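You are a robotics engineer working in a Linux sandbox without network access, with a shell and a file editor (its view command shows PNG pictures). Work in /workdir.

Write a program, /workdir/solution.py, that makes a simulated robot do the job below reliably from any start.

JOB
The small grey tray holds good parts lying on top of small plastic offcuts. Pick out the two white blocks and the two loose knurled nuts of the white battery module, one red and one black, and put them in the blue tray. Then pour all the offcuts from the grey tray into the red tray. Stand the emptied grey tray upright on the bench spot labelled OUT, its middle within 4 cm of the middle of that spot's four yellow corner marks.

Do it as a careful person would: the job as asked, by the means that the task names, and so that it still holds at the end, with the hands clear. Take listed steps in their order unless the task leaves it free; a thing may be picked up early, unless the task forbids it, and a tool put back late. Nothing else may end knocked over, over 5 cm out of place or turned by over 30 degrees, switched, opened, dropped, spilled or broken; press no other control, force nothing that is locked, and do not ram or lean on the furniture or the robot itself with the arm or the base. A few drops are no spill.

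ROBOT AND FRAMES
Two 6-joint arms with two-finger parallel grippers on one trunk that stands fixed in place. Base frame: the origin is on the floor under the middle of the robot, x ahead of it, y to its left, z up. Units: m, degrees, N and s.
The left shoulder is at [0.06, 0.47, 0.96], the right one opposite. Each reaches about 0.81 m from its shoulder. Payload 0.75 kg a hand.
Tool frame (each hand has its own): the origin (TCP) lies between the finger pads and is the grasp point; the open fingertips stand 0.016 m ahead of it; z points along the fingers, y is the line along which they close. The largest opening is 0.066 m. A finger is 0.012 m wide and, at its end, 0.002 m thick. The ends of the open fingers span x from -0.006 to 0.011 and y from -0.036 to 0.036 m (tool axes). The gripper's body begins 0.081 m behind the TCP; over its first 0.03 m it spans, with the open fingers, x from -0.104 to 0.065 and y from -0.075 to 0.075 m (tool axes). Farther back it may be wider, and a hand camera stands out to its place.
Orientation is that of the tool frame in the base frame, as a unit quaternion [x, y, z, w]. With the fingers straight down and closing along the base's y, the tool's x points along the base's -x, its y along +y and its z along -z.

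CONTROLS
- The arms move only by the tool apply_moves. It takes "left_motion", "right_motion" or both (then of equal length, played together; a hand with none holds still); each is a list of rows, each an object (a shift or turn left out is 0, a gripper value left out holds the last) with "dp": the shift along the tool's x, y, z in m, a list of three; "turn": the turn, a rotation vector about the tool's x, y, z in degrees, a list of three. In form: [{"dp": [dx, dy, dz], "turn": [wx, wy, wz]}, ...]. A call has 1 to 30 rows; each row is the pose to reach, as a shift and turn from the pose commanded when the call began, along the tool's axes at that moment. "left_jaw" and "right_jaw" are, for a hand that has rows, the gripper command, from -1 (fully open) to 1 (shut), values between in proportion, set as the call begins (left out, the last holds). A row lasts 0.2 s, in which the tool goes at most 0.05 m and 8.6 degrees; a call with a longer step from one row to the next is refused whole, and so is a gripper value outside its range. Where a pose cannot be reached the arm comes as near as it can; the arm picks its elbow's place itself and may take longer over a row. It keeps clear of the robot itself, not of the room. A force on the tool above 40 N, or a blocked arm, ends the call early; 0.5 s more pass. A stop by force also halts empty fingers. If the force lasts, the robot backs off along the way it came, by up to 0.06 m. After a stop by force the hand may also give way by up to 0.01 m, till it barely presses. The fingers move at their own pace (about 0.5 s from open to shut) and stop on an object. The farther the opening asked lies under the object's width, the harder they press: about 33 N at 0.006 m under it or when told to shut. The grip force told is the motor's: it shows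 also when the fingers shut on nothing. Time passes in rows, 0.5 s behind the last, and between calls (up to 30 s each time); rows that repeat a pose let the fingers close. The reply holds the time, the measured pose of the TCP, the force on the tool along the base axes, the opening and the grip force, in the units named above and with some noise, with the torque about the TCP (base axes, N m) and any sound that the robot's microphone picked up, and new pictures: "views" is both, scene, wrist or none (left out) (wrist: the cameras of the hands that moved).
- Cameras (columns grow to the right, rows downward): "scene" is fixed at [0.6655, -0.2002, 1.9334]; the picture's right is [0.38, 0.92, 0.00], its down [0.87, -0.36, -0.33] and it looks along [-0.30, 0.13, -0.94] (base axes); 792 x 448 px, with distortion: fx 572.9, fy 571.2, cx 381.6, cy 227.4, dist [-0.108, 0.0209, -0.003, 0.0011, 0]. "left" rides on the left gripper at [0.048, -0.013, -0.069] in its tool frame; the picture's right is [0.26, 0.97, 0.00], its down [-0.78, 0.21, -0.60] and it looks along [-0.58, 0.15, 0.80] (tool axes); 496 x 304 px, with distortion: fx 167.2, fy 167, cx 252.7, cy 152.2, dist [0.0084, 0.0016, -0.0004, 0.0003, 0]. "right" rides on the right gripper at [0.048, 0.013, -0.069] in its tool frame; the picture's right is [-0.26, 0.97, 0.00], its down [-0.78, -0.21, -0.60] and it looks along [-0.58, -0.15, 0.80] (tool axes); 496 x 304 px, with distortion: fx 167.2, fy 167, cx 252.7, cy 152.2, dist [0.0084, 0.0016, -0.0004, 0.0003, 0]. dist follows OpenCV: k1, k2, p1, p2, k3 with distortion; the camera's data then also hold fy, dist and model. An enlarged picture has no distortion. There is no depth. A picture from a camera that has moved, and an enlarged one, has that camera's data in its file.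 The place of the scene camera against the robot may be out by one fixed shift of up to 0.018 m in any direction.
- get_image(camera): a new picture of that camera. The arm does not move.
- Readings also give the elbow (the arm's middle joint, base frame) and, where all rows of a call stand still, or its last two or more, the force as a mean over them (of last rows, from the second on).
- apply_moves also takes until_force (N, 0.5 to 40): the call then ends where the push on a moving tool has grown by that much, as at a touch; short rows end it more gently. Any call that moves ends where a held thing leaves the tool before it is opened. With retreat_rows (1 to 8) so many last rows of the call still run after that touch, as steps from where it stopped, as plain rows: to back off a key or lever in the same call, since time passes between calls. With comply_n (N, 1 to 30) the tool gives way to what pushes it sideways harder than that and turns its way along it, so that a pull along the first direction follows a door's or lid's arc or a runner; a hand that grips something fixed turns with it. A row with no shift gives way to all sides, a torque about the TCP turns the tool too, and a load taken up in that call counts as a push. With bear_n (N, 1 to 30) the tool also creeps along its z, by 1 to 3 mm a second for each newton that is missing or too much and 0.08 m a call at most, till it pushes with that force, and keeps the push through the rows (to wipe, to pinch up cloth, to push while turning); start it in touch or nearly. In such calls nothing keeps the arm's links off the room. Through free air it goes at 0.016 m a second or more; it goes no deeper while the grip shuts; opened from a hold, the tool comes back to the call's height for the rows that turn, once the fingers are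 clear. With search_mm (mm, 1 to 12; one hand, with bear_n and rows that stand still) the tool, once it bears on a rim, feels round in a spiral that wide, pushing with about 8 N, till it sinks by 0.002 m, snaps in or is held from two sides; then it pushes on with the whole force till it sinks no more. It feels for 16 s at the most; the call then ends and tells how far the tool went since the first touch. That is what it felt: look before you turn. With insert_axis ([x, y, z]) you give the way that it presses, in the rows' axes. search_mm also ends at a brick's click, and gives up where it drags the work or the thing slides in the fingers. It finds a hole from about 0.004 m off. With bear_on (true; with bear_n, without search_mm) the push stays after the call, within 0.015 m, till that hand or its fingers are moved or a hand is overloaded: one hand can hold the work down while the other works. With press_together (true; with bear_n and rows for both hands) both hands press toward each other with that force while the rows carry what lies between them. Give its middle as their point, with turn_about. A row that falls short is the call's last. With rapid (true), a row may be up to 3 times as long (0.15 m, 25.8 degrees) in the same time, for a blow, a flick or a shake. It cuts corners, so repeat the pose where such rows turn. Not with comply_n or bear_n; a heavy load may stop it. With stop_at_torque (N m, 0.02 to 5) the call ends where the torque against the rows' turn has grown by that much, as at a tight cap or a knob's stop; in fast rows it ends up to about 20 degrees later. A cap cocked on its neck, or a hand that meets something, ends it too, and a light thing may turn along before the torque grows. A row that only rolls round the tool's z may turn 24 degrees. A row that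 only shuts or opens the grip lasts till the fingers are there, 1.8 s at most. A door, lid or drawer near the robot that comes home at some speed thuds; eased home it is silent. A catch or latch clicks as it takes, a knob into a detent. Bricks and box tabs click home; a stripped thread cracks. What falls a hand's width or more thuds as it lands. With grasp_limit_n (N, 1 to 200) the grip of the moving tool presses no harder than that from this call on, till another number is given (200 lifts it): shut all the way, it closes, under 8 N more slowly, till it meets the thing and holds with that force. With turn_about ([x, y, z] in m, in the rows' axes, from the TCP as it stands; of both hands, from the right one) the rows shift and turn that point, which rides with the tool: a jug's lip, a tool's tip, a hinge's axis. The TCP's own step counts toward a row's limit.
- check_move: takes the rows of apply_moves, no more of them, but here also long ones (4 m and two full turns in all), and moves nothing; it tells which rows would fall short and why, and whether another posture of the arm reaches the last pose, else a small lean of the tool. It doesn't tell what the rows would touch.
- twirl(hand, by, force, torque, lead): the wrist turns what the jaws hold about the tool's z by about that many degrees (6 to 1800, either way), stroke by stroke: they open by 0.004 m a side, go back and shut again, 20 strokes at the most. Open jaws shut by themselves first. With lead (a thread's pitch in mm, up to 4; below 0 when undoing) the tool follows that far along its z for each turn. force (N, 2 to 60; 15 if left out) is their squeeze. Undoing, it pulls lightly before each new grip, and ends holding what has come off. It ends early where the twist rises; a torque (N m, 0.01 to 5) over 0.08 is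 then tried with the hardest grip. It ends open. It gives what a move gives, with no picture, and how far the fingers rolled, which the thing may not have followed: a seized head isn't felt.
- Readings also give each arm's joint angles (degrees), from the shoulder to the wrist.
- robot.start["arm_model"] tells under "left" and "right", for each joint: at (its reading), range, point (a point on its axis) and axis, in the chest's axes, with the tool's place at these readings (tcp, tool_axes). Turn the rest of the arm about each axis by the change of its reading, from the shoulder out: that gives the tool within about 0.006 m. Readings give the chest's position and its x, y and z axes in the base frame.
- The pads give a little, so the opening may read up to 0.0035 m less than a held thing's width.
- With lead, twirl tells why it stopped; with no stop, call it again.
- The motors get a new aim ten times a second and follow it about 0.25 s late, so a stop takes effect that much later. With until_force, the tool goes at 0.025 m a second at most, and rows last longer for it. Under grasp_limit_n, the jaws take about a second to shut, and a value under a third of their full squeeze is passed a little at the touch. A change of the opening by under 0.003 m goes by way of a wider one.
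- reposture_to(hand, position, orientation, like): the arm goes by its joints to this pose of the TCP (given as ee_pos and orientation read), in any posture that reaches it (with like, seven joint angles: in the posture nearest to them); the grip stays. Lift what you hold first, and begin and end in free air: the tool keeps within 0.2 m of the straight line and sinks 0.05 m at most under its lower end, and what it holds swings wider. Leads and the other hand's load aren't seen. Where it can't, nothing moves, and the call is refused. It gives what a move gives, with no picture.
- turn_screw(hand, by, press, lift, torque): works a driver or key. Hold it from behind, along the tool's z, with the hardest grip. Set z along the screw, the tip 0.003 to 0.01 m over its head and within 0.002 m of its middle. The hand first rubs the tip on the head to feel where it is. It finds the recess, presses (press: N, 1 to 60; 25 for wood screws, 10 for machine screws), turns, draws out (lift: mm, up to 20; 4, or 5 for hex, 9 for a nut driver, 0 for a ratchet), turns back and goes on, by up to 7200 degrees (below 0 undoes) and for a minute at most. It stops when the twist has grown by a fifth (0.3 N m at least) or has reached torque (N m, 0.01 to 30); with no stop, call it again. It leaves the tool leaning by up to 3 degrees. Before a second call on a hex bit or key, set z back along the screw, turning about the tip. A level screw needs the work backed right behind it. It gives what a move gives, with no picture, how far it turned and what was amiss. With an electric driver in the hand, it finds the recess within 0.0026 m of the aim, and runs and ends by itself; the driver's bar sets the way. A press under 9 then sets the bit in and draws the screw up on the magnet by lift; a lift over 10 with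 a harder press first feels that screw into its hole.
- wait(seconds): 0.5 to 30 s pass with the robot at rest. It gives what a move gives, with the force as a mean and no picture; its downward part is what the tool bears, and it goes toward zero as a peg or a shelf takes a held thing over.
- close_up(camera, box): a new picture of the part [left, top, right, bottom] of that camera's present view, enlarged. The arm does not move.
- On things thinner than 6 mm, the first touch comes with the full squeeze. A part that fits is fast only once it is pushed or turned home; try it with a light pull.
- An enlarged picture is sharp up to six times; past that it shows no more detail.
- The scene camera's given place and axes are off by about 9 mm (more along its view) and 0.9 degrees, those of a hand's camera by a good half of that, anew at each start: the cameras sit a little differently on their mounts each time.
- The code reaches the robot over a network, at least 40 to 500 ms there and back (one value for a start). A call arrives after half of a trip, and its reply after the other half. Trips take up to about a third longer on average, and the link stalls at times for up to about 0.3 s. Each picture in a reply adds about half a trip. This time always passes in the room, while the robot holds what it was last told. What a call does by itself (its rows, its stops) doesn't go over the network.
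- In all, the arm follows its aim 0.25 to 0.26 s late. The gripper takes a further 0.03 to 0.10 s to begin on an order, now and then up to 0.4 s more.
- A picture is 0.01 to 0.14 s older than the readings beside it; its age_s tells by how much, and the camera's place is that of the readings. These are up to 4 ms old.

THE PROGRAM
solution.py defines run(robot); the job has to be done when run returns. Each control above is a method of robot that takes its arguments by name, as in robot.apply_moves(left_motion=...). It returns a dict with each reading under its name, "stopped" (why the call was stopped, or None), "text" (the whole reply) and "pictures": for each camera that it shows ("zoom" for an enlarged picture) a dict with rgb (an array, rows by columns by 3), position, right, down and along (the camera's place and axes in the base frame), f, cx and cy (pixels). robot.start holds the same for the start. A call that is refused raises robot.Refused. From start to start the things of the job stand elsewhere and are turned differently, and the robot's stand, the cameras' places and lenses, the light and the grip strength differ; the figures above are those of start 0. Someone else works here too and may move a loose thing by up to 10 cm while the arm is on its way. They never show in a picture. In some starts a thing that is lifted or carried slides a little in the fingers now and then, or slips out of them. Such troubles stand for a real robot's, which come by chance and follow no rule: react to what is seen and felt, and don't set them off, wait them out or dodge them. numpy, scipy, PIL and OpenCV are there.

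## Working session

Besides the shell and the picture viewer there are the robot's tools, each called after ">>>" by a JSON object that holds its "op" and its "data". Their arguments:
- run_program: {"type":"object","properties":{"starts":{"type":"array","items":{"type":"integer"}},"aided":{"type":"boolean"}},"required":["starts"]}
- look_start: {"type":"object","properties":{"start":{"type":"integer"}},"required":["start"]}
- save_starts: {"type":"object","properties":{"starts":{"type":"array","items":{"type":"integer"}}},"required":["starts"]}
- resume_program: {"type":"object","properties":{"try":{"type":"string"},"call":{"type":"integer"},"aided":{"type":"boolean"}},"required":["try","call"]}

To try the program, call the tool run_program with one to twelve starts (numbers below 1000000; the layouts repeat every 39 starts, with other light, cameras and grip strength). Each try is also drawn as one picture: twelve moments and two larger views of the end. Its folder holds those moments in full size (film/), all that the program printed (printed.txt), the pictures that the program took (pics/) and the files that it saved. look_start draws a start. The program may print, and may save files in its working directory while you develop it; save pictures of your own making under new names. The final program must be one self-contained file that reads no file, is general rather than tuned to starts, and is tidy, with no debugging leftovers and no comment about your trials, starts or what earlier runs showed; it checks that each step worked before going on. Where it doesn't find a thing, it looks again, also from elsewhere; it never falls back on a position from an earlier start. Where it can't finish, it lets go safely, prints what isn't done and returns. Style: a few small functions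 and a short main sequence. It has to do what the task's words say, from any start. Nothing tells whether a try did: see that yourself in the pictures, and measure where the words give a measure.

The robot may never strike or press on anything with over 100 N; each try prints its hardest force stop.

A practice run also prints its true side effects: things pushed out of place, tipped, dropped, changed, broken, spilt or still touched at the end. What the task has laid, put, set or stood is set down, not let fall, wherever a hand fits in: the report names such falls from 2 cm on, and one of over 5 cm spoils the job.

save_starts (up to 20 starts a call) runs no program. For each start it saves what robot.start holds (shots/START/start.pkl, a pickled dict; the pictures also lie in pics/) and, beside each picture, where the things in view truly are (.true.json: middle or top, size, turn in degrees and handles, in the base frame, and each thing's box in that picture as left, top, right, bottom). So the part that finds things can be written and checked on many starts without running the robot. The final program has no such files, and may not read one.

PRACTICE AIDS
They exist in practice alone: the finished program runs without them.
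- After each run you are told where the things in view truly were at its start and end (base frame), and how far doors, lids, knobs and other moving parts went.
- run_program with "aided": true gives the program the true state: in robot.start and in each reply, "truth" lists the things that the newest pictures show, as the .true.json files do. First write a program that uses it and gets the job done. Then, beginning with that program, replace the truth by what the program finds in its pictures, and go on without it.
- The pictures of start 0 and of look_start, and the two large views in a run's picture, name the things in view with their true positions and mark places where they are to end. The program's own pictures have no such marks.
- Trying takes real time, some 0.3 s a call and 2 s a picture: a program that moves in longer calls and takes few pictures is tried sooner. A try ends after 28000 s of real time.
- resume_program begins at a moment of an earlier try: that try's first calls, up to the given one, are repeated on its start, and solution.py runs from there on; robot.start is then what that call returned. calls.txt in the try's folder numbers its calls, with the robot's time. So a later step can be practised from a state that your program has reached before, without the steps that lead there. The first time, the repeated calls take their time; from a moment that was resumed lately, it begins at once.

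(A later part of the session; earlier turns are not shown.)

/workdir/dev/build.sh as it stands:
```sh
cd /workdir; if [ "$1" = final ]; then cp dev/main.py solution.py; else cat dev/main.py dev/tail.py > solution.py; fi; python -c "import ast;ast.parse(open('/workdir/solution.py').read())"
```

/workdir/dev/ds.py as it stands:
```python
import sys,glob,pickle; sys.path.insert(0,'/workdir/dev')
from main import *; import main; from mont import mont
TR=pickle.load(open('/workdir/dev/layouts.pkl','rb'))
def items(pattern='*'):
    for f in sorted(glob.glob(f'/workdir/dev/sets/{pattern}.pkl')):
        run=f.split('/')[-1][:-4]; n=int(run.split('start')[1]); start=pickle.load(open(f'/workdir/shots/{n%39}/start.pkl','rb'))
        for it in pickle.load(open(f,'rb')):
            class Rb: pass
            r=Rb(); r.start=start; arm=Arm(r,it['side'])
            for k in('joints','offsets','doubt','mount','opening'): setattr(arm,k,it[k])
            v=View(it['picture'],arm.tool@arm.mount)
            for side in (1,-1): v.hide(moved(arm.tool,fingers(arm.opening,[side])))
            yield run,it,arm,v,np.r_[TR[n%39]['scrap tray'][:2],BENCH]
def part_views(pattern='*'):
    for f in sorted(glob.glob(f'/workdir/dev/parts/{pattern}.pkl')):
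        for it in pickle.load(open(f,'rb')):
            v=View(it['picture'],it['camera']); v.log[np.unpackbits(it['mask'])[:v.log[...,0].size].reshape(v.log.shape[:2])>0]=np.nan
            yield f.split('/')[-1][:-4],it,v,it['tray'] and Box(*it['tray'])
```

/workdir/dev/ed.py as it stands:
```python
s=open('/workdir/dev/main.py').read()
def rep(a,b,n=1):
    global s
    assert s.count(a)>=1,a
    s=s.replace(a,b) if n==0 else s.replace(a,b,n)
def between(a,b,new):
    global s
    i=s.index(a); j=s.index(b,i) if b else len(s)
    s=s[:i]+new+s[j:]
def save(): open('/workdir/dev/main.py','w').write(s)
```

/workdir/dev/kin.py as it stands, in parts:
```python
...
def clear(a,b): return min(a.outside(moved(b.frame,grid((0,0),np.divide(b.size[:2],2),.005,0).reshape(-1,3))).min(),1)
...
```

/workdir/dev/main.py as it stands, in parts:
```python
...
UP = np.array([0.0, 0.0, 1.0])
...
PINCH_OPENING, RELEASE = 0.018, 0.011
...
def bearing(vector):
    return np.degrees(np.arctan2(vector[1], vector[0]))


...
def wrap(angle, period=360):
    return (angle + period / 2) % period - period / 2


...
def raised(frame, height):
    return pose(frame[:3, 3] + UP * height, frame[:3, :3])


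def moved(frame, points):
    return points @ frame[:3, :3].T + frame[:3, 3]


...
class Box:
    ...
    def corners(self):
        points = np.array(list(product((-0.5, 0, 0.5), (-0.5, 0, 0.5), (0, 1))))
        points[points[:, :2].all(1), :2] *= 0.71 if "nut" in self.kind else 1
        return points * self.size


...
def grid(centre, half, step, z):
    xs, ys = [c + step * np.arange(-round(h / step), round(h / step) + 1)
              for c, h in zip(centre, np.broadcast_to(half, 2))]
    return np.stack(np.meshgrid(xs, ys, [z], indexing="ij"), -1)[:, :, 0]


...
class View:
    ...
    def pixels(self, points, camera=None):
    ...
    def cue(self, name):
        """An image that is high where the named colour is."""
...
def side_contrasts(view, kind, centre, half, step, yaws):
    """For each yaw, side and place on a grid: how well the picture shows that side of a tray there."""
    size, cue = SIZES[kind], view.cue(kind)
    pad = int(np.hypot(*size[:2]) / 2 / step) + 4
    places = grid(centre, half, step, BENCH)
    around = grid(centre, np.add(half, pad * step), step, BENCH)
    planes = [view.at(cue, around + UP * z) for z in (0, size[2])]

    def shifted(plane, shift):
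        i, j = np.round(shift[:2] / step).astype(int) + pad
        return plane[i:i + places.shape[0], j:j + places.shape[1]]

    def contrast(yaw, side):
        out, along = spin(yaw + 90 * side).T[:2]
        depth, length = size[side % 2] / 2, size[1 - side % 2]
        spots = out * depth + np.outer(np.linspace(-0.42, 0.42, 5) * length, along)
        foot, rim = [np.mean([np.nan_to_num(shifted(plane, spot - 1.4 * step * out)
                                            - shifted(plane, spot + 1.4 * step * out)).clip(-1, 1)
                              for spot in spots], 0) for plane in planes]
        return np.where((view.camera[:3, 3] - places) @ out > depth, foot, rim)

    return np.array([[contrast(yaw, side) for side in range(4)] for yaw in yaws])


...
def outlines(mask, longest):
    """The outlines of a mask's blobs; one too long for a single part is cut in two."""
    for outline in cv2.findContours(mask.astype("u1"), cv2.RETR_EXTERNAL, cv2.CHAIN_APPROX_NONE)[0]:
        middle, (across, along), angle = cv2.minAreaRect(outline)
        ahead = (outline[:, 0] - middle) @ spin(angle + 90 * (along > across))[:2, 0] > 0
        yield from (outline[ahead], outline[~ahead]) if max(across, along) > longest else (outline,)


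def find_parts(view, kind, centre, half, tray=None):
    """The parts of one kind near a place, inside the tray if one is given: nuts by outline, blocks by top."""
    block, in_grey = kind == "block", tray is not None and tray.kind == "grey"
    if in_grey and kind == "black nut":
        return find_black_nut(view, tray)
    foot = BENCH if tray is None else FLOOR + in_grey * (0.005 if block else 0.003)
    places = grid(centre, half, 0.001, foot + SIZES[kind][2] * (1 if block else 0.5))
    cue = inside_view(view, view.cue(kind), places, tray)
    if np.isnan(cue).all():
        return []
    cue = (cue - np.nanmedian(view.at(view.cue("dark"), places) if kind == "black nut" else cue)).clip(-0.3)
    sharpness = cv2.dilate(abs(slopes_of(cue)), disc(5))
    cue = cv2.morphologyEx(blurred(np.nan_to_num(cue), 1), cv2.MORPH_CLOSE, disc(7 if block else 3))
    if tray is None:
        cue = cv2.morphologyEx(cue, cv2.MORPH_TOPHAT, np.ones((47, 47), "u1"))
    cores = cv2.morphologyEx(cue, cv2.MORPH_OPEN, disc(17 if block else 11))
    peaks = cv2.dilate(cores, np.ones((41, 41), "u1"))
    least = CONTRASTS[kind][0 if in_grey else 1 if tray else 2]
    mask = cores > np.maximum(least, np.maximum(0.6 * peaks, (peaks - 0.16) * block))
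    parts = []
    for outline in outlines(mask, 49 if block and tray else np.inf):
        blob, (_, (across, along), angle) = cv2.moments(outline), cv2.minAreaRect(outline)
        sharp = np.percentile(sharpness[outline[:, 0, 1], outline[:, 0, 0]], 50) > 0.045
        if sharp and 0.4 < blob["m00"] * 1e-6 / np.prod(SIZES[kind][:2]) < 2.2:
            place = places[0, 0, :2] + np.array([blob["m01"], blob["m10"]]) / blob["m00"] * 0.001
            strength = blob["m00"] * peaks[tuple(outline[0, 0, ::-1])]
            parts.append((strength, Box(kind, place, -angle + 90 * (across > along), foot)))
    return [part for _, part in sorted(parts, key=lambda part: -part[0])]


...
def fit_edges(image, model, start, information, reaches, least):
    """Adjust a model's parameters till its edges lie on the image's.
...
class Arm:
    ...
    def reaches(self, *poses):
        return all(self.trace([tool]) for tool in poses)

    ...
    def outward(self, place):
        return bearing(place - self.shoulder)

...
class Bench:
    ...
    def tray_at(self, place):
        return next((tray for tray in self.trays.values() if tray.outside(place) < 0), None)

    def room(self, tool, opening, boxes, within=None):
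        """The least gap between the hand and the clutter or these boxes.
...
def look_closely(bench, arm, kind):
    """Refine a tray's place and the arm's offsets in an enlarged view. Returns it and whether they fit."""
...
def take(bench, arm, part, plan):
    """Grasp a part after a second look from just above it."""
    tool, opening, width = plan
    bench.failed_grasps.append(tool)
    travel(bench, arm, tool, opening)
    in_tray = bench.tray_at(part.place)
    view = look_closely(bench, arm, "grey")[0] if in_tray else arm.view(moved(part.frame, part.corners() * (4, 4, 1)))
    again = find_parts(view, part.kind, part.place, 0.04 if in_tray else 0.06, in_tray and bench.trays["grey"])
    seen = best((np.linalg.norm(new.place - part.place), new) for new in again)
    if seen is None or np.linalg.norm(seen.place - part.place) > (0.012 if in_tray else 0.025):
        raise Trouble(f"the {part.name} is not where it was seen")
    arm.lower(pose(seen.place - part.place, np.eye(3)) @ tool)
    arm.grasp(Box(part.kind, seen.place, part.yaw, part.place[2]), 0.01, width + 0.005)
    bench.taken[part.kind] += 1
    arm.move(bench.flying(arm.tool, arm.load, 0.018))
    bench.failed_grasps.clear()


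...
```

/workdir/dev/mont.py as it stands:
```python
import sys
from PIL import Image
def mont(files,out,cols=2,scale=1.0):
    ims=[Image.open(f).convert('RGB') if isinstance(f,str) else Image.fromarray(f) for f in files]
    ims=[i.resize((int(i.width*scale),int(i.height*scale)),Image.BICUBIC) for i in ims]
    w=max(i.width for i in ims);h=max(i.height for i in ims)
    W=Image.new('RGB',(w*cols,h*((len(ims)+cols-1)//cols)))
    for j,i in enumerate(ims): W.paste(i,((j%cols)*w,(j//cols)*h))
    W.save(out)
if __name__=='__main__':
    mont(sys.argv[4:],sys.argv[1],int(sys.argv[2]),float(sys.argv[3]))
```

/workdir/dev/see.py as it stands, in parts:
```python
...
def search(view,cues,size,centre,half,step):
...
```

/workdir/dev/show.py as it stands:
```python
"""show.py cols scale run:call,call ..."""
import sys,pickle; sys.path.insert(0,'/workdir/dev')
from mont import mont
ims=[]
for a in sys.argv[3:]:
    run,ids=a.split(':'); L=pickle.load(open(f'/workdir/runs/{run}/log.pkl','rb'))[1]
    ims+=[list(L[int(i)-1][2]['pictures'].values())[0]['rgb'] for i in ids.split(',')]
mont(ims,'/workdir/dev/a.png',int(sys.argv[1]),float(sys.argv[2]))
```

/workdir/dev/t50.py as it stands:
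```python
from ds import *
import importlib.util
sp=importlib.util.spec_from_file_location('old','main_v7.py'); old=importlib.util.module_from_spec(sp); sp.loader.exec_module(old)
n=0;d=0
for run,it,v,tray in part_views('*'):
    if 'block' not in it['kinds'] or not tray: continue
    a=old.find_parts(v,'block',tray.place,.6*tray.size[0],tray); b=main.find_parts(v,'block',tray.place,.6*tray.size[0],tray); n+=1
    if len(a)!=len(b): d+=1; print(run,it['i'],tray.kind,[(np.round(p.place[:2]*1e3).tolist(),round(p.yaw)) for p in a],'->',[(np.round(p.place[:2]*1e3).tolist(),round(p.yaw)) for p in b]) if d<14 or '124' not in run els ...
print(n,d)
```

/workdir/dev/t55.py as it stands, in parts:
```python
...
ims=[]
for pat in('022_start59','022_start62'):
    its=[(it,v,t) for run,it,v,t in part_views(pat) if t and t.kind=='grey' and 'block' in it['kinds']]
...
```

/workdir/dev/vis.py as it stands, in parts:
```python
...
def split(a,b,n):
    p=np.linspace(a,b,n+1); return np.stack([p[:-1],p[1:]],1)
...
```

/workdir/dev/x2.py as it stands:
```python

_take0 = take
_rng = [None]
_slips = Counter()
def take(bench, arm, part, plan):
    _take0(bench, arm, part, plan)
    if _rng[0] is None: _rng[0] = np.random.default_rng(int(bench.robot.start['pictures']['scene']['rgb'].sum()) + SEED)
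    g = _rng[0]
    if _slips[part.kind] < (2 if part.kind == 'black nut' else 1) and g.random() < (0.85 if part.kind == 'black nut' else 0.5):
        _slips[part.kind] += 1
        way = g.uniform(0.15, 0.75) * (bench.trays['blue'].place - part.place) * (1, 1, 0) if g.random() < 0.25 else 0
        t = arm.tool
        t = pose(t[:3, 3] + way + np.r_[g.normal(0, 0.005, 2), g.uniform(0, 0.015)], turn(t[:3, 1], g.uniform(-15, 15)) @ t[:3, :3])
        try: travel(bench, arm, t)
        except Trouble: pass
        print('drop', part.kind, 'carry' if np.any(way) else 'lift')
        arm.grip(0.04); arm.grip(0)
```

View /workdir/dev/a.png

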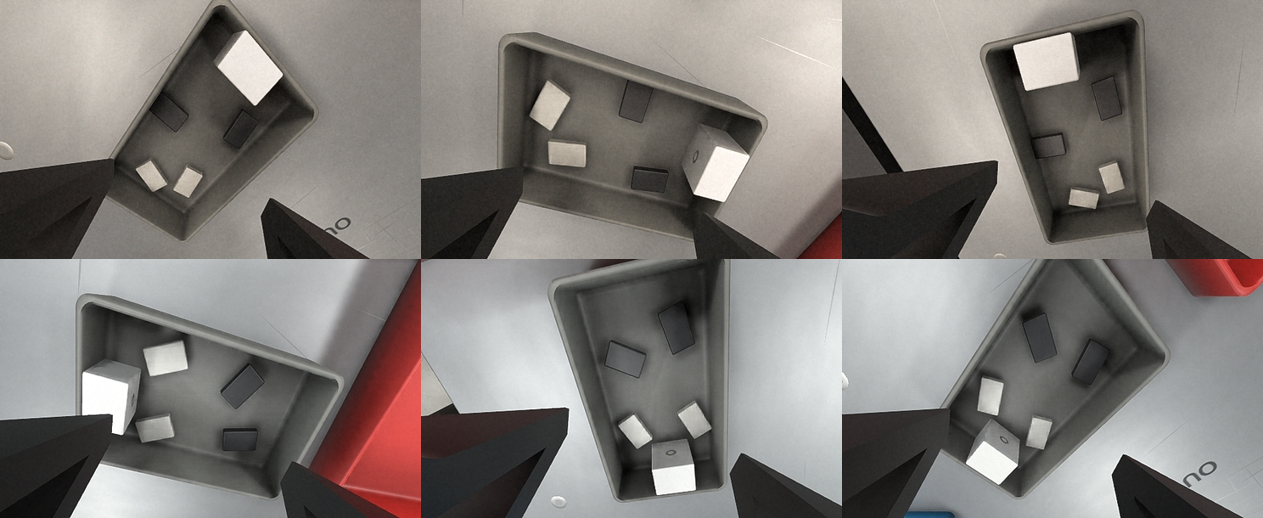

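```bash
cd /workdir/dev; cat > t56.py <<'EOF'
from ds import *
import inspect
src=inspect.getsource(find_parts).replace("tray=None):","tray=None,rise=0):").replace("    places = grid(centre","    foot+=rise\n    places = grid(centre").replace("        if sharp and 0.4 <","        REC.append((round(blob['m00']/988,2),round(max(across,along)),round(min(across,along)),bool(sharp)))\n        if sharp and 0.4 <")
main.REC=REC=[]; exec(src,main.__dict__)
for pat in('022_start59','022_start62'):
    its=[(it,v,t) for run,it,v,t in part_views(pat) if t and t.kind=='grey' and 'block' in it['kinds']]
    for it,v,t in its[4:12]:
        o=[]
        for rise in(0,.006,.009,.012,.016):
            REC.clear(); p=main.find_parts(v,'block',t.place,.072,t,rise); o.append((len(p),list(REC)))
        print(pat,it['i'],o)
EOF
python t56.py
```

```text
022_start59 51 [(0, [(0.37, 24, 18, True)]), (0, [(0.34, 23, 18, True)]), (0, [(0.33, 23, 18, True)]), (0, [(0.32, 23, 18, True)]), (0, [(0.32, 23, 17, True)])]
022_start59 69 [(0, [(0.38, 26, 18, True)]), (0, [(0.35, 26, 17, True)]), (0, [(0.33, 24, 17, True)]), (0, [(0.33, 24, 17, True)]), (0, [(0.31, 23, 17, True)])]
022_start59 87 [(0, [(0.38, 25, 18, True)]), (0, [(0.34, 24, 18, True)]), (0, [(0.34, 24, 17, True)]), (0, [(0.33, 23, 17, True)]), (0, [(0.31, 23, 17, True)])]
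022_start59 105 [(0, [(0.37, 26, 18, True)]), (0, [(0.35, 25, 17, True)]), (0, [(0.32, 24, 17, True)]), (0, [(0.32, 24, 17, True)]), (0, [(0.32, 24, 17, True)])]
022_start59 123 [(0, [(0.37, 27, 17, True)]), (0, [(0.39, 27, 17, True)]), (0, [(0.35, 26, 16, True)]), (0, [(0.34, 25, 17, True)]), (0, [(0.27, 21, 16, True)])]
022_start59 141 [(0, []), (0, []), (0, []), (0, []), (0, [])]
022_start59 154 [(0, [(0.38, 26, 17, True)]), (0, [(0.38, 26, 17, True)]), (0, [(0.37, 26, 17, True)]), (0, [(0.32, 24, 16, True)]), (0, [(0.26, 20, 16, True)])]
022_start59 168 [(0, [(0.39, 27, 17, True)]), (0, [(0.35, 26, 16, True)]), (0, [(0.35, 26, 16, True)]), (0, [(0.27, 21, 16, True)]), (0, [])]
022_start62 55 [(1, [(0.43, 26, 20, True)]), (0, [(0.39, 25, 19, True)]), (0, [(0.36, 24, 19, True)]), (0, [(0.35, 24, 18, True)]), (0, [(0.33, 23, 18, True)])]
022_start62 74 [(0, [(0.29, 19, 19, True)]), (0, [(0.24, 18, 17, True)]), (0, [(0.25, 18, 18, True)]), (0, [(0.23, 17, 17, True)]), (0, [(0.21, 16, 16, True)])]
022_start62 91 [(0, []), (0, [(0.34, 24, 17, True)]), (0, [(0.33, 23, 18, True)]), (0, [(0.31, 22, 17, True)]), (0, [(0.31, 22, 17, True)])]
022_start62 108 [(0, [(0.34, 25, 16, True)]), (0, [(0.35, 25, 17, True)]), (0, [(0.34, 23, 18, True)]), (0, [(0.34, 23, 18, True)]), (0, [(0.33, 23, 17, True)])]
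022_start62 127 [(0, [(0.26, 19, 17, True)]), (0, [(0.26, 18, 18, True)]), (0, [(0.27, 18, 18, True)]), (0, [(0.24, 18, 17, False)]), (0, [(0.23, 18, 16, True)])]
022_start62 140 [(0, []), (0, [(0.34, 24, 17, True)]), (0, [(0.34, 23, 18, True)]), (0, [(0.34, 23, 18, True)]), (0, [(0.31, 22, 17, True)])]
022_start62 154 [(0, []), (0, [(0.35, 25, 17, True)]), (0, [(0.34, 23, 18, True)]), (0, [(0.33, 23, 17, True)]), (0, [(0.31, 22, 17, True)])]
022_start62 168 [(0, [(0.24, 18, 17, True)]), (0, [(0.25, 18, 18, True)]), (0, [(0.23, 17, 17, True)]), (0, [(0.21, 16, 16, True)]), (0, [(0.27, 19, 18, True)])]
```

```bash
cd /workdir/dev; cp main.py main_v7.py; cat > e72.py <<'EOF'
from ed import *
rep('''    parts = []
    for outline in outlines(mask, 49 if block and tray else np.inf):''','''    # In a tray, two blocks may touch, and one may stand on end.
    (longest, smallest), parts = (49, 0.28) if block and tray else (np.inf, 0.4), []
    for outline in outlines(mask, longest):''')
rep('''if sharp and 0.4 < blob''','''if sharp and smallest < blob''')
save()
EOF
python e72.py; sed -i "s/if d<14 or '124' not in run else 0//" t50.py; python t50.py | cut -c1-170
```

```text
018_start58 68 grey [] -> [([338.0, 57.0], -90)]
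022_start59 51 grey [] -> [([358.0, 177.0], -45)]
022_start59 69 grey [] -> [([362.0, 178.0], -34)]
022_start59 87 grey [] -> [([359.0, 189.0], -45)]
022_start59 105 grey [] -> [([355.0, 190.0], -23)]
022_start59 123 grey [] -> [([361.0, 211.0], 0)]
022_start59 154 grey [] -> [([357.0, 208.0], 0)]
022_start59 168 grey [] -> [([361.0, 210.0], 0)]
022_start59 195 grey [] -> [([358.0, 208.0], 0)]
022_start59 209 grey [] -> [([360.0, 210.0], 0)]
022_start59 236 grey [] -> [([358.0, 207.0], 0)]
022_start59 250 grey [] -> [([361.0, 209.0], 0)]
022_start59 277 grey [] -> [([358.0, 206.0], 0)]
022_start62 35 grey [([472.0, 183.0], -90)] -> [([472.0, 183.0], -90), ([474.0, 103.0], 0)]
022_start62 74 grey [] -> [([473.0, 107.0], -45)]
022_start62 108 grey [] -> [([477.0, 101.0], 0)]
023_start111 38 grey [] -> [([365.0, 123.0], 0)]
024_start115 66 blue [([383.0, -428.0], 6)] -> [([383.0, -428.0], 6), ([365.0, -390.0], 45)]
026_start126 36 grey [] -> [([417.0, 127.0], 0)]
1162 19
```

```bash
cd /workdir/dev; cat > t57.py <<'EOF'
from ds import *
ims=[]
for pat,i in(('018_start58',68),('023_start111',38),('024_start115',66),('026_start126',36)):
    for run,it,v,t in part_views(pat):
        if it['i']==i and t and 'block' in it['kinds']:
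            im=it['picture']['rgb'].copy()
            for p in find_parts(v,'block',t.place,.6*t.size[0],t):
                cv2.drawMarker(im,tuple(int(a) for a in v.pixels(p.place+UP*.02)),(0,255,0),cv2.MARKER_CROSS,18,2)
            ims.append(im); print(pat,i,it['kinds']); break
mont(ims,'a.png',2,1)
EOF
python t57.py; grep -A3 "^#38 " ../runs/023_start111/log.txt | cut -c1-140 | head -12;  grep -A3 "^#36 " ../runs/026_start126/log.txt | cut -c1-140 | head -8
```

```text
018_start58 68 ['block', 'red nut', 'black nut']
023_start111 38 ['block']
024_start115 66 ['block', 'red nut', 'black nut']
026_start126 36 ['block']
#38 65s fit_tray grey[366.3  96.6]90 off [ 0.9  0.1 -0.5 -2.1  1.9  1.3] 
#38 65s find_parts block[365.1 124.3]0 
#39 67s move [365.1 121.  919.5] h-90 t0 err [ 1.7 -0.3  2.1] [-0.  -0.2  0.3] F[ 2 -2  7] w33.8 
#40 68s move [365.1 121.  912.5] h-90 t0 err [-1.3 -0.6  0.2] [-0.1 -0.3  0.3] F[ 3 -2  7] w33.8 
#41 70s grip 0.0 -> 24.8 [363.6 120.4 911.6] h-90 t0 
#36 53s fit_tray grey[418.4  99.8]89 off [ 0.   0.1 -0.6  0.1  1.2  4.7] 
#36 53s find_parts block[417.3 130.8]-90 
#37 54s move [417.3 127.5 919.5] h-90 t0 err [-0.1  0.   3.5] [-0.2 -0.7  0.2] F[ 3 -3  7] w33.8 
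#38 56s move [417.3 127.5 912.5] h-90 t0 err [-0.6 -0.3 -2.6] [-0.   0.4 -0.3] F[-7  8  1] w33.8 
#39 57s grip 0.0 -> 24.9 [416.5 127.2 909.5] h-90 t0 
```

View /workdir/dev/a.png

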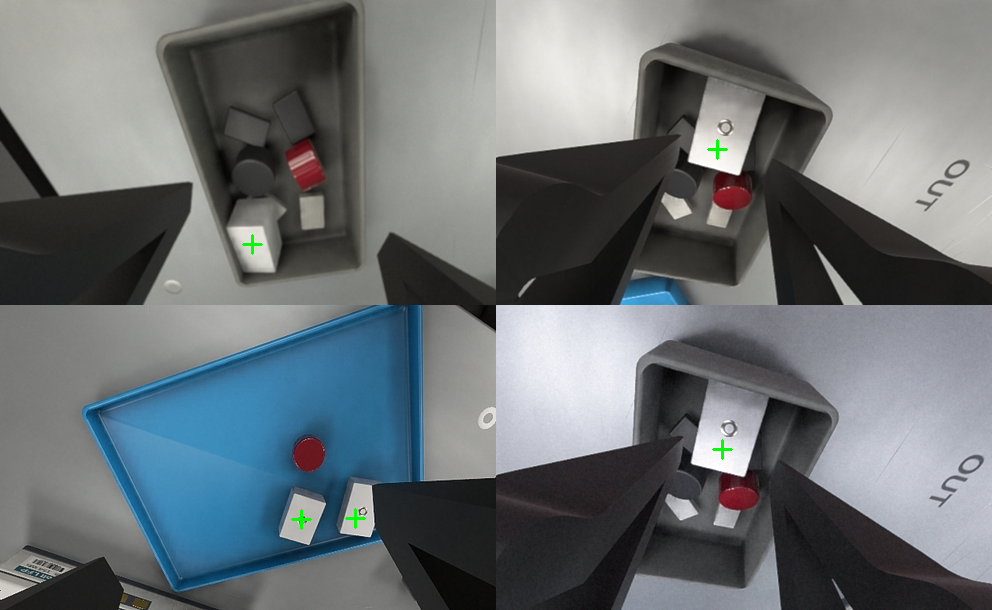

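```bash
cd /workdir/dev; python show.py 2 1 027_start136:42 028_start136:42; cd ..; (cat dev/main.py dev/tail.py; echo "SEED=1"; cat dev/x2.py) > solution.py
```

```text
(no output)
```

View /workdir/dev/a.png

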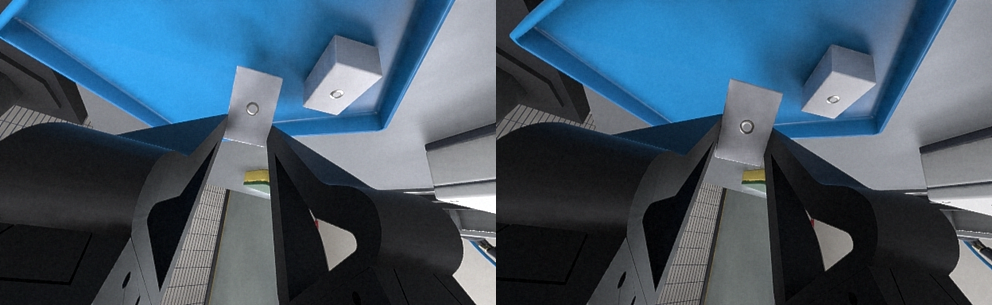

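>>> {"op": "run_program", "data": {"starts": [59,62,64,67], "aided": true}}

```text
start 59: the program ran to its end; ended at 265 s after 190 calls; force stops 0; side effects: spacer tipped; picture: runs/030_start59/film.png
truly, at the start (base frame, m): spacer block middle [0.37, 0.116, 0.9], turned 90.0 degrees; busbar tray top [0.372, -0.137, 0.884], turned 99.0 degrees; spacer block middle [0.37, 0.185, 0.898], turned 89.0 degrees; knurled terminal nut middle [0.386, 0.148, 0.894], turned 89.0 degrees; knurled terminal nut middle [0.354, 0.149, 0.894], turned 92.0 degrees; scrap tray middle [0.37, 0.15, 0.9], turned 90.0 degrees; reject tray middle [0.389, 0.47, 0.9], turned -94.0 degrees; plastic offcut middle [0.385, 0.125, 0.887], turned 90.0 degrees; plastic offcut middle [0.385, 0.17, 0.887], turned 110.0 degrees; plastic offcut middle [0.355, 0.125, 0.887], turned 130.0 degrees; plastic offcut middle [0.355, 0.17, 0.887], turned 150.0 degrees; outfeed spot top [0.59, 0.18, 0.88], turned 90.0 degrees; knurled terminal nut middle [0.554, 0.45, 0.946], turned -87.0 degrees; sponge middle [0.55, -0.325, 0.896]; busbar tray middle [0.372, -0.137, 0.89], turned 99.0 degrees; battery module middle [0.55, 0.52, 0.913], turned -87.0 degrees
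truly, at the end (base frame, m): spacer block middle [0.387, -0.096, 0.894], turned 118.0 degrees; busbar tray top [0.372, -0.137, 0.884], turned 99.0 degrees; spacer block middle [0.353, -0.127, 0.897], turned 115.0 degrees; knurled terminal nut middle [0.331, -0.087, 0.891], turned -10.0 degrees; knurled terminal nut middle [0.367, -0.057, 0.891], turned 64.0 degrees; scrap tray middle [0.598, 0.182, 0.9], turned 91.0 degrees; reject tray middle [0.389, 0.47, 0.9], turned -94.0 degrees; plastic offcut middle [0.432, 0.571, 0.887], turned 62.0 degrees; plastic offcut middle [0.457, 0.467, 0.895], turned 8.0 degrees; plastic offcut middle [0.344, 0.571, 0.887], turned 53.0 degrees; plastic offcut middle [0.32, 0.419, 0.887], turned -131.0 degrees; outfeed spot top [0.59, 0.18, 0.88], turned 90.0 degrees; knurled terminal nut middle [0.546, 0.59, 0.946], turned -87.0 degrees; battery module middle [0.55, 0.52, 0.913], turned -87.0 degrees; knurled terminal nut middle [0.554, 0.45, 0.946], turned -87.0 degrees
truly, parts that move: test button slides from 0 (shut) to 3 (open) mm: -0 at the start, -0 to -0 on the way, -0 at the end; probe switch turns from 0 (shut) to 90 (open) degrees: 0 at the start, 0 to 0 on the way, 0 at the end; emergency stop button slides from 0 (shut) to 8 (open) mm: 0 at the start, 0 to 0 on the way, 0 at the end; test range dial turns from 0 (shut) to 90 (open) degrees: 0 at the start, 0 to 0 on the way, 0 at the end; right clamp arm turns from 0 (shut) to 85 (open) degrees: 0 at the start, 0 to 0 on the way, 0 at the end
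drop block lift
Setback: the block has slipped out
drop red nut lift
Setback: the red nut has slipped out
drop black nut lift
Setback: the black nut has slipped out
drop black nut lift
Setback: the black nut has slipped out
calls 190 clock 264.8

start 62: the program ran to its end; ended at 324 s after 194 calls; force stops 0; side effects: spacer tipped; module/black nut tipped; picture: runs/030_start62/film.png
truly, at the start (base frame, m): spacer block middle [0.47, 0.116, 0.9], turned 90.0 degrees; busbar tray top [0.501, -0.113, 0.884], turned -50.0 degrees; spacer block middle [0.47, 0.185, 0.898], turned 89.0 degrees; knurled terminal nut middle [0.486, 0.148, 0.894], turned 89.0 degrees; knurled terminal nut middle [0.454, 0.149, 0.894], turned 92.0 degrees; scrap tray middle [0.47, 0.15, 0.9], turned 90.0 degrees; reject tray middle [0.414, 0.375, 0.9], turned 94.0 degrees; plastic offcut middle [0.485, 0.125, 0.887], turned 90.0 degrees; plastic offcut middle [0.485, 0.17, 0.887], turned 110.0 degrees; plastic offcut middle [0.455, 0.125, 0.887], turned 130.0 degrees; plastic offcut middle [0.455, 0.17, 0.887], turned 150.0 degrees; outfeed spot top [0.69, 0.18, 0.88], turned 90.0 degrees
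truly, at the end (base frame, m): spacer block middle [0.514, -0.066, 0.894], turned -56.0 degrees; busbar tray top [0.501, -0.113, 0.884], turned -50.0 degrees; spacer block middle [0.477, -0.096, 0.893], turned 124.0 degrees; knurled terminal nut middle [0.486, -0.029, 0.891], turned 36.0 degrees; knurled terminal nut middle [0.445, -0.06, 0.891], turned 58.0 degrees; scrap tray middle [0.685, 0.181, 0.9], turned 81.0 degrees; reject tray middle [0.414, 0.375, 0.9], turned 94.0 degrees; plastic offcut middle [0.408, 0.424, 0.887], turned 37.0 degrees; plastic offcut middle [0.359, 0.471, 0.887], turned -94.0 degrees; plastic offcut middle [0.427, 0.498, 0.891], turned -32.0 degrees; plastic offcut middle [0.461, 0.465, 0.887], turned -108.0 degrees; outfeed spot top [0.69, 0.18, 0.88], turned 90.0 degrees
truly, parts that move: test button slides from 0 (shut) to 3 (open) mm: -0 at the start, -0 to -0 on the way, -0 at the end; probe switch turns from 0 (shut) to 90 (open) degrees: 0 at the start, 0 to 0 on the way, 0 at the end; emergency stop button slides from 0 (shut) to 8 (open) mm: 0 at the start, 0 to 0 on the way, 0 at the end; test range dial turns from 0 (shut) to 90 (open) degrees: 0 at the start, 0 to 0 on the way, 0 at the end; right clamp arm turns from 0 (shut) to 85 (open) degrees: 0 at the start, 0 to 0 on the way, 0 at the end
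drop block lift
Setback: the block has slipped out
drop black nut lift
Setback: the black nut has slipped out
Setback: the fingers have not closed on the black nut
drop black nut carry
Setback: the black nut has slipped out
calls 194 clock 323.6

start 64: the program ran to its end; ended at 327 s after 219 calls; force stops 0; side effects: module/black nut tipped; picture: runs/030_start64/film.png
truly, at the start (base frame, m): spacer block middle [0.42, 0.066, 0.9], turned 90.0 degrees; busbar tray top [0.421, -0.207, 0.884], turned 168.0 degrees; spacer block middle [0.42, 0.135, 0.898], turned 89.0 degrees; knurled terminal nut middle [0.436, 0.098, 0.894], turned 89.0 degrees; knurled terminal nut middle [0.404, 0.099, 0.894], turned 92.0 degrees; scrap tray middle [0.42, 0.1, 0.9], turned 90.0 degrees; reject tray middle [0.402, 0.375, 0.9], turned 120.0 degrees; plastic offcut middle [0.435, 0.075, 0.887], turned 90.0 degrees; plastic offcut middle [0.435, 0.12, 0.887], turned 110.0 degrees; plastic offcut middle [0.405, 0.075, 0.887], turned 130.0 degrees; plastic offcut middle [0.405, 0.12, 0.887], turned 150.0 degrees; outfeed spot top [0.64, 0.13, 0.88], turned 90.0 degrees; busbar tray middle [0.421, -0.207, 0.89], turned 168.0 degrees; sponge middle [0.6, -0.375, 0.896]; knurled terminal nut middle [0.604, 0.4, 0.946], turned -87.0 degrees
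truly, at the end (base frame, m): spacer block middle [0.447, -0.178, 0.894], turned 127.0 degrees; busbar tray top [0.421, -0.208, 0.884], turned 168.0 degrees; spacer block middle [0.391, -0.184, 0.893], turned 115.0 degrees; knurled terminal nut middle [0.349, -0.196, 0.891], turned 38.0 degrees; knurled terminal nut middle [0.365, -0.159, 0.891], turned -60.0 degrees; scrap tray middle [0.634, 0.136, 0.9], turned 91.0 degrees; reject tray middle [0.402, 0.375, 0.9], turned 120.0 degrees; plastic offcut middle [0.409, 0.334, 0.887], turned 49.0 degrees; plastic offcut middle [0.353, 0.358, 0.887], turned 8.0 degrees; plastic offcut middle [0.382, 0.393, 0.887], turned 138.0 degrees; plastic offcut middle [0.4, 0.423, 0.891], turned 8.0 degrees; outfeed spot top [0.64, 0.13, 0.88], turned 90.0 degrees; knurled terminal nut middle [0.596, 0.54, 0.946], turned -87.0 degrees
truly, parts that move: test button slides from 0 (shut) to 3 (open) mm: -0 at the start, -0 to -0 on the way, -0 at the end; probe switch turns from 0 (shut) to 90 (open) degrees: 0 at the start, 0 to 0 on the way, 0 at the end; emergency stop button slides from 0 (shut) to 8 (open) mm: 0 at the start, 0 to 0 on the way, 0 at the end; test range dial turns from 0 (shut) to 90 (open) degrees: 0 at the start, 0 to 0 on the way, 0 at the end
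drop block lift
Setback: the block has slipped out
drop black nut lift
Setback: the black nut has slipped out
drop black nut lift
Setback: the black nut has slipped out
Setback: the black nut is not where it was seen
Setback: the black nut is not where it was seen
Setback: no black nut is found where the fingers can take it
Setback: the black nut is not where it was seen
calls 219 clock 326.6

start 67: the program ran to its end; ended at 241 s after 133 calls; force stops 0; side effects: none; picture: runs/030_start67/film.png
truly, at the start (base frame, m): spacer block middle [0.42, -0.234, 0.9], turned 90.0 degrees; busbar tray top [0.478, -0.408, 0.884], turned 49.0 degrees; spacer block middle [0.42, -0.165, 0.898], turned 89.0 degrees; knurled terminal nut middle [0.436, -0.202, 0.894], turned 89.0 degrees; knurled terminal nut middle [0.404, -0.201, 0.894], turned 92.0 degrees; scrap tray middle [0.42, -0.2, 0.9], turned 90.0 degrees; reject tray middle [0.372, 0.104, 0.9], turned 89.0 degrees; plastic offcut middle [0.435, -0.225, 0.887], turned 90.0 degrees; plastic offcut middle [0.435, -0.18, 0.887], turned 110.0 degrees; plastic offcut middle [0.405, -0.225, 0.887], turned 130.0 degrees; plastic offcut middle [0.405, -0.18, 0.887], turned 150.0 degrees; outfeed spot top [0.64, -0.17, 0.88], turned 90.0 degrees; busbar tray middle [0.478, -0.408, 0.89], turned 49.0 degrees; marker pen middle [0.549, 0.65, 0.889], turned 92.0 degrees; knurled terminal nut middle [0.596, 0.24, 0.946], turned -87.0 degrees
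truly, at the end (base frame, m): 
truly, parts that move: test button slides from 0 (shut) to 3 (open) mm: -0 at the start, -0 to -0 on the way, -0 at the end; probe switch turns from 0 (shut) to 90 (open) degrees: 0 at the start, 0 to 0 on the way, 0 at the end
drop block lift
Setback: the block has slipped out
calls 133 clock 241.3
```

View /workdir/runs/030_start67/film.png

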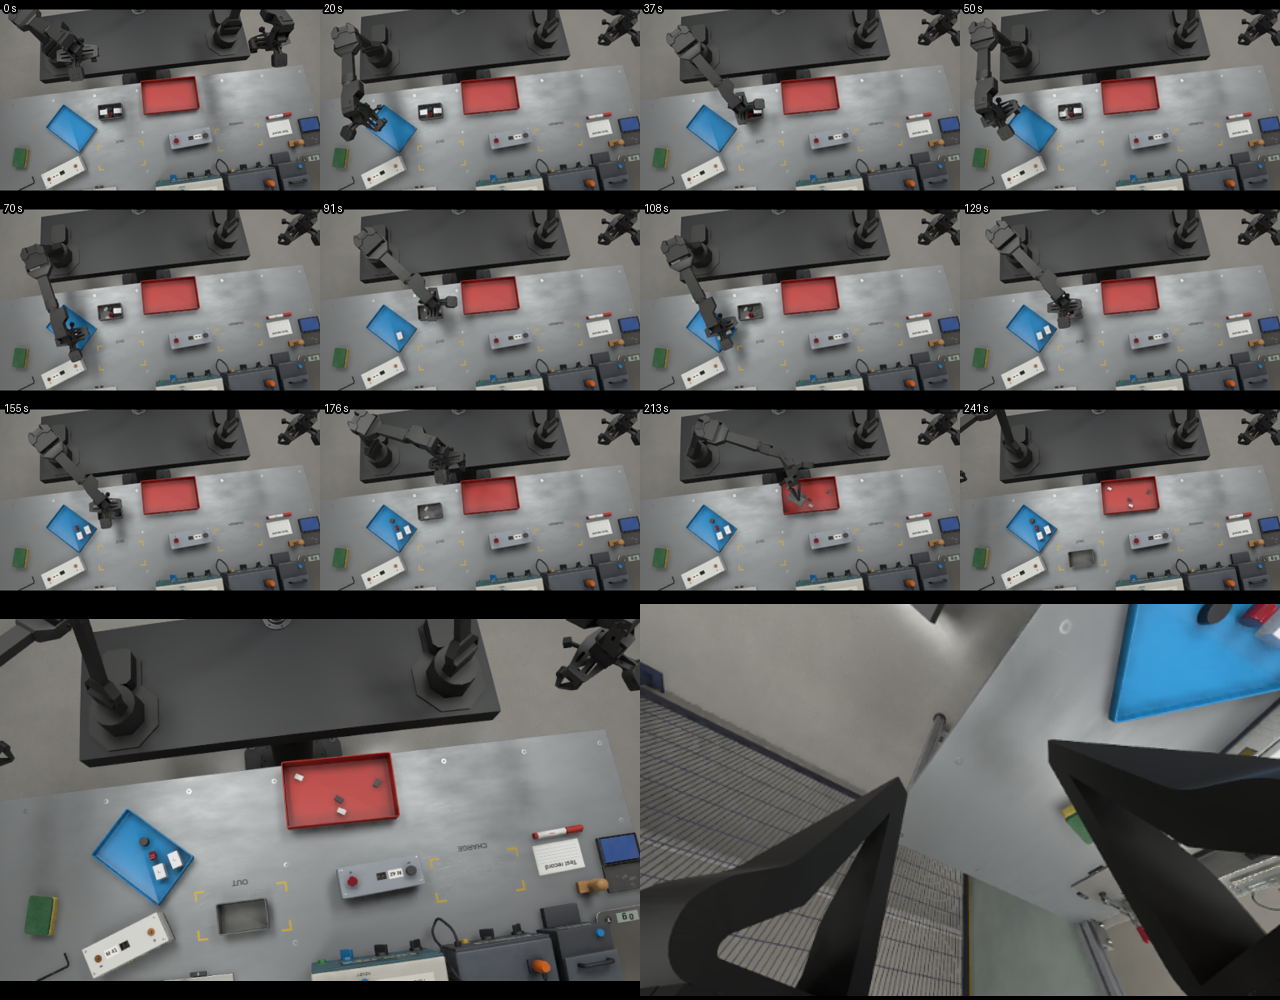

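```bash
cd /workdir/dev; awk 'length>115{print FILENAME": "FNR": "length": "$0}' main.py; python -m pyflakes main.py 2>&1 | head; python - <<'EOF'
import ast,re
s=open('main.py').read(); t=ast.parse(s)
names=[n.name for n in ast.walk(t) if isinstance(n,(ast.FunctionDef,ast.ClassDef))]+[x.id for n in t.body if isinstance(n,ast.Assign) for g in n.targets for x in ast.walk(g) if isinstance(x,ast.Name)]
print('unused',[n for n in names if len(re.findall(r'\b'+n+r'\b',s))<2])
attrs={n.attr for n in ast.walk(t) if isinstance(n,ast.Attribute) and isinstance(n.ctx,ast.Store)}
print('write-only',[a for a in attrs if not any(isinstance(n,ast.Attribute) and n.attr==a and isinstance(n.ctx,ast.Load) for n in ast.walk(t))])
print('long',sorted([(n.end_lineno-n.lineno+1,n.name) for n in ast.walk(t) if isinstance(n,ast.FunctionDef)])[-8:])
EOF
grep -n "#" main.py | grep -v -- "-----"
```

```text
main.py: 377: 120:     count, *directions = [cv2.boxFilter(a, -1, (25, 25), normalize=False) for a in (abs(edges), edges.real, edges.imag)]
main.py: 677: 118:         x, information, matched, seen = fit_edges(view.cue(cue), model, np.r_[self.offsets, tray.place[:2], tray.yaw],
main.py: 746: 120:         self.sorted = [(part.kind, moved(np.linalg.inv(blue.frame), part.place), part.yaw - blue.yaw) for part in parts]
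main.py: 906: 117:         if abs(wrap(bearing(tool[:3, 2]) - arm.outward(tray.place))) < 80 and arm.reaches(tool, raised(tool, 0.045)):
main.py: 922: 122:         rooms = {tilt: min(0.0025, bench.room(tool, PINCH_OPENING, bench.trays.values())) for tilt, tool in tools.items()}
main.py: 925: 122:         if rooms[tilt] < 0 or abs(wrap(out + way - arm.outward(place))) > 80 or not arm.reaches(tool, raised(tool, 0.06)):
main.py: 1128: 118:     view = look_closely(bench, arm, "grey")[0] if in_tray else arm.view(moved(part.frame, part.corners() * (4, 4, 1)))
python3.13: No module named pyflakes
unused []
write-only []
long [(19, 'move'), (20, 'fit_mount'), (20, 'fit_tray'), (20, 'plan_grasp'), (20, 'plan_pour'), (22, 'fit_edges'), (22, 'side_contrasts'), (29, 'find_parts')]
22:# The least contrast that a part shows in the grey tray, in the blue one and on the bench.
26:# The joint ranges in use; the wrist's bend is kept away from straight.
30:# How far friction and weight leave each joint from its aim after it has moved down or up its range.
32:# Outer points of the hand behind the fingers, in the tool frame: camera, rail, bracket and wrist.
360:    # In a tray, two blocks may touch, and one may stand on end.
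471:        # The thing in the fingers as it lay when gripped, its pose and points in the tool frame, its width.
603:            # With the elbow nearly straight, friction alone can read as a stopping force.
803:    # A hand that must lean to reach the blue tray grasps leaning, so that the part comes down flatter.
942:    # Dipping the fingers on the way keeps the wrist from stretching out, where it would whirl round.
```

```bash
cd /workdir; grep -E "find_parts|grip|plan_drop" runs/023_start111/log.txt | cut -c1-120 | head -42; cat > dev/t58.py <<'EOF'
# how far trays and sorted parts moved between looks, over all unaided logs
import glob,re,numpy as np
for f in sorted(glob.glob('/workdir/runs/02[34678]*/log.txt')):
    last={}; pinched=False
    for l in open(f):
        if 'plan_pinch' in l: pinched=True
        m=re.search(r'fit_tray (\w+)\[\s*(-?[\d.]+)\s+(-?[\d.]+)\s*\]',l)
        if m:
            k=m[1]; p=np.array([float(m[2]),float(m[3])])
            if k in last and np.linalg.norm(p-last[k])>15 and not(k=='grey' and pinched): print(f.split('/')[-2],l[:60].strip(),last[k])
            last[k]=p
EOF
python dev/t58.py
```

```text
#17 28s find_parts block[366.5  63.2]-90 block[365.8 130.5]-90 
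#17 28s find_parts red nut[383.1  95.3]0 
#17 28s find_parts black nut[350.9  95.6]0 
#19 34s find_parts block[367.   61.2]-90 
#22 38s grip 0.0 -> 24.8 [367.2  59.1 911.3] h-90 t10 
#23 40s plan_drop [365.7 -86.9 913. ] h-61 t25 
#28 46s grip 35.8 -> 35.6 [365.6 -86.2 908.1] h-62 t25 
#32 52s find_parts block[363.8 -81.7]-63 
#36 60s find_parts block[365.1 130.4]-90 
#36 60s find_parts red nut[382.4  95.3]-45 
#36 60s find_parts black nut[350.3  94.8]0 
#38 65s find_parts block[365.1 124.3]0 
#41 70s grip 0.0 -> 24.8 [363.6 120.4 911.6] h-90 t0 
#42 71s plan_drop [ 312.4 -116.8  916.1] h-67 t25 
#47 78s grip 35.8 -> 36.0 [ 315.5 -116.7  914.6] h-67 t25 
#51 83s find_parts block[ 308.5 -105.7]-69 block[363.6 -81.4]-63 
#55 91s find_parts red nut[382.3  96.6]-45 
#55 91s find_parts black nut[350.2  96.2]0 
#57 95s find_parts red nut[383.6  96.7]-45 
#60 100s grip 0.0 -> 24.5 [386.1  97.2 908.1] h-1 t10 
#61 101s plan_drop [344.8 -50.3 907.1] h-61 t10 
#66 108s grip 35.5 -> 35.3 [343.6 -49.9 905. ] h-62 t10 
#70 114s find_parts block[ 308.8 -105.9]-70 block[364. -82.]-63 
#70 114s find_parts red nut[343.9 -48.2]45 
#74 122s find_parts black nut[350.   95.9]0 
#76 125s find_parts black nut[350.9  95.3]0 
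#79 130s grip 0.0 -> 22.0 [353.3  94.6 907.2] h-2 t0 
#80 131s plan_drop [271.7 -90.4 908.3] h-69 t10 
#85 139s grip 33.0 -> 33.1 [273.  -91.9 908.3] h-69 t10 
#89 144s find_parts block[ 337.3 -175.9]-70 block[364.7 -81.8]-63 
#89 144s find_parts red nut[344.6 -48.3]45 
#97 160s find_parts black nut[204.2  -7.6]-90 
#99 163s find_parts black nut[ 524.4 -218.6]13 
#103 167s find_parts block[ 336.2 -176.2]-72 block[365.  -83.2]-63 
#103 167s find_parts red nut[346.6 -50. ]0 
#103 167s find_parts black nut[272.8 -94.8]-90 
#115 192s grip 0.0 -> 1.8 [373.5 161.1 915.3] h-0 t50 
#127 224s grip 12.8 -> 13.0 [596.1 187.4 914.9] h0 t50 
```

```bash
cd /workdir/dev; cat > e73.py <<'EOF'
from ed import *
rep('''    count, *directions = [cv2.boxFilter(a, -1, (25, 25), normalize=False) for a in (abs(edges), edges.real, edges.imag)]
''','''    count, *directions = [cv2.boxFilter(image, -1, (25, 25), normalize=False)
                          for image in (abs(edges), edges.real, edges.imag)]
''')
rep('''        x, information, matched, seen = fit_edges(view.cue(cue), model, np.r_[self.offsets, tray.place[:2], tray.yaw],
                                                  information, reaches, least)
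''','''        start = np.r_[self.offsets, tray.place[:2], tray.yaw]
        x, information, matched, seen = fit_edges(view.cue(cue), model, start, information, reaches, least)
''')
rep('''        self.sorted = [(part.kind, moved(np.linalg.inv(blue.frame), part.place), part.yaw - blue.yaw) for part in parts]
''','''        self.sorted = [(part.kind, moved(np.linalg.inv(blue.frame), part.place), part.yaw - blue.yaw)
                       for part in parts]
''')
rep('''        if abs(wrap(bearing(tool[:3, 2]) - arm.outward(tray.place))) < 80 and arm.reaches(tool, raised(tool, 0.045)):
''','''        swing = abs(wrap(bearing(tool[:3, 2]) - arm.outward(tray.place)))
        if swing < 80 and arm.reaches(tool, raised(tool, 0.045)):
''')
rep('''        rooms = {tilt: min(0.0025, bench.room(tool, PINCH_OPENING, bench.trays.values())) for tilt, tool in tools.items()}
''','''        rooms = {tilt: min(0.0025, bench.room(tool, PINCH_OPENING, bench.trays.values()))
                 for tilt, tool in tools.items()}
''')
rep('''        if rooms[tilt] < 0 or abs(wrap(out + way - arm.outward(place))) > 80 or not arm.reaches(tool, raised(tool, 0.06)):
''','''        swing = abs(wrap(out + way - arm.outward(place)))
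        if rooms[tilt] < 0 or swing > 80 or not arm.reaches(tool, raised(tool, 0.06)):
''')
rep('''    in_tray = bench.tray_at(part.place)
    view = look_closely(bench, arm, "grey")[0] if in_tray else arm.view(moved(part.frame, part.corners() * (4, 4, 1)))
''','''    in_tray, around = bench.tray_at(part.place), moved(part.frame, part.corners() * (4, 4, 1))
    view = look_closely(bench, arm, "grey")[0] if in_tray else arm.view(around)
''')
save()
EOF
python e73.py; awk 'length>115{print FNR": "length}' main.py; cp main.py main_v8.py; cd ..; sh dev/build.sh final; grep -n -i -E "open\(|pickle|truth|start [0-9]|trial|debug|print\(" solution.py; cd dev; python kin.py none 0:1 3 7 17 19 25 28 33 38
```

```text
1226:            print("Setback:", trouble)
1237:        print("Not done: not all good parts are seen in the blue tray")
1251:        print("Not done:", trouble)
1253:        print("Not done: the arm is not back at rest")
........
```

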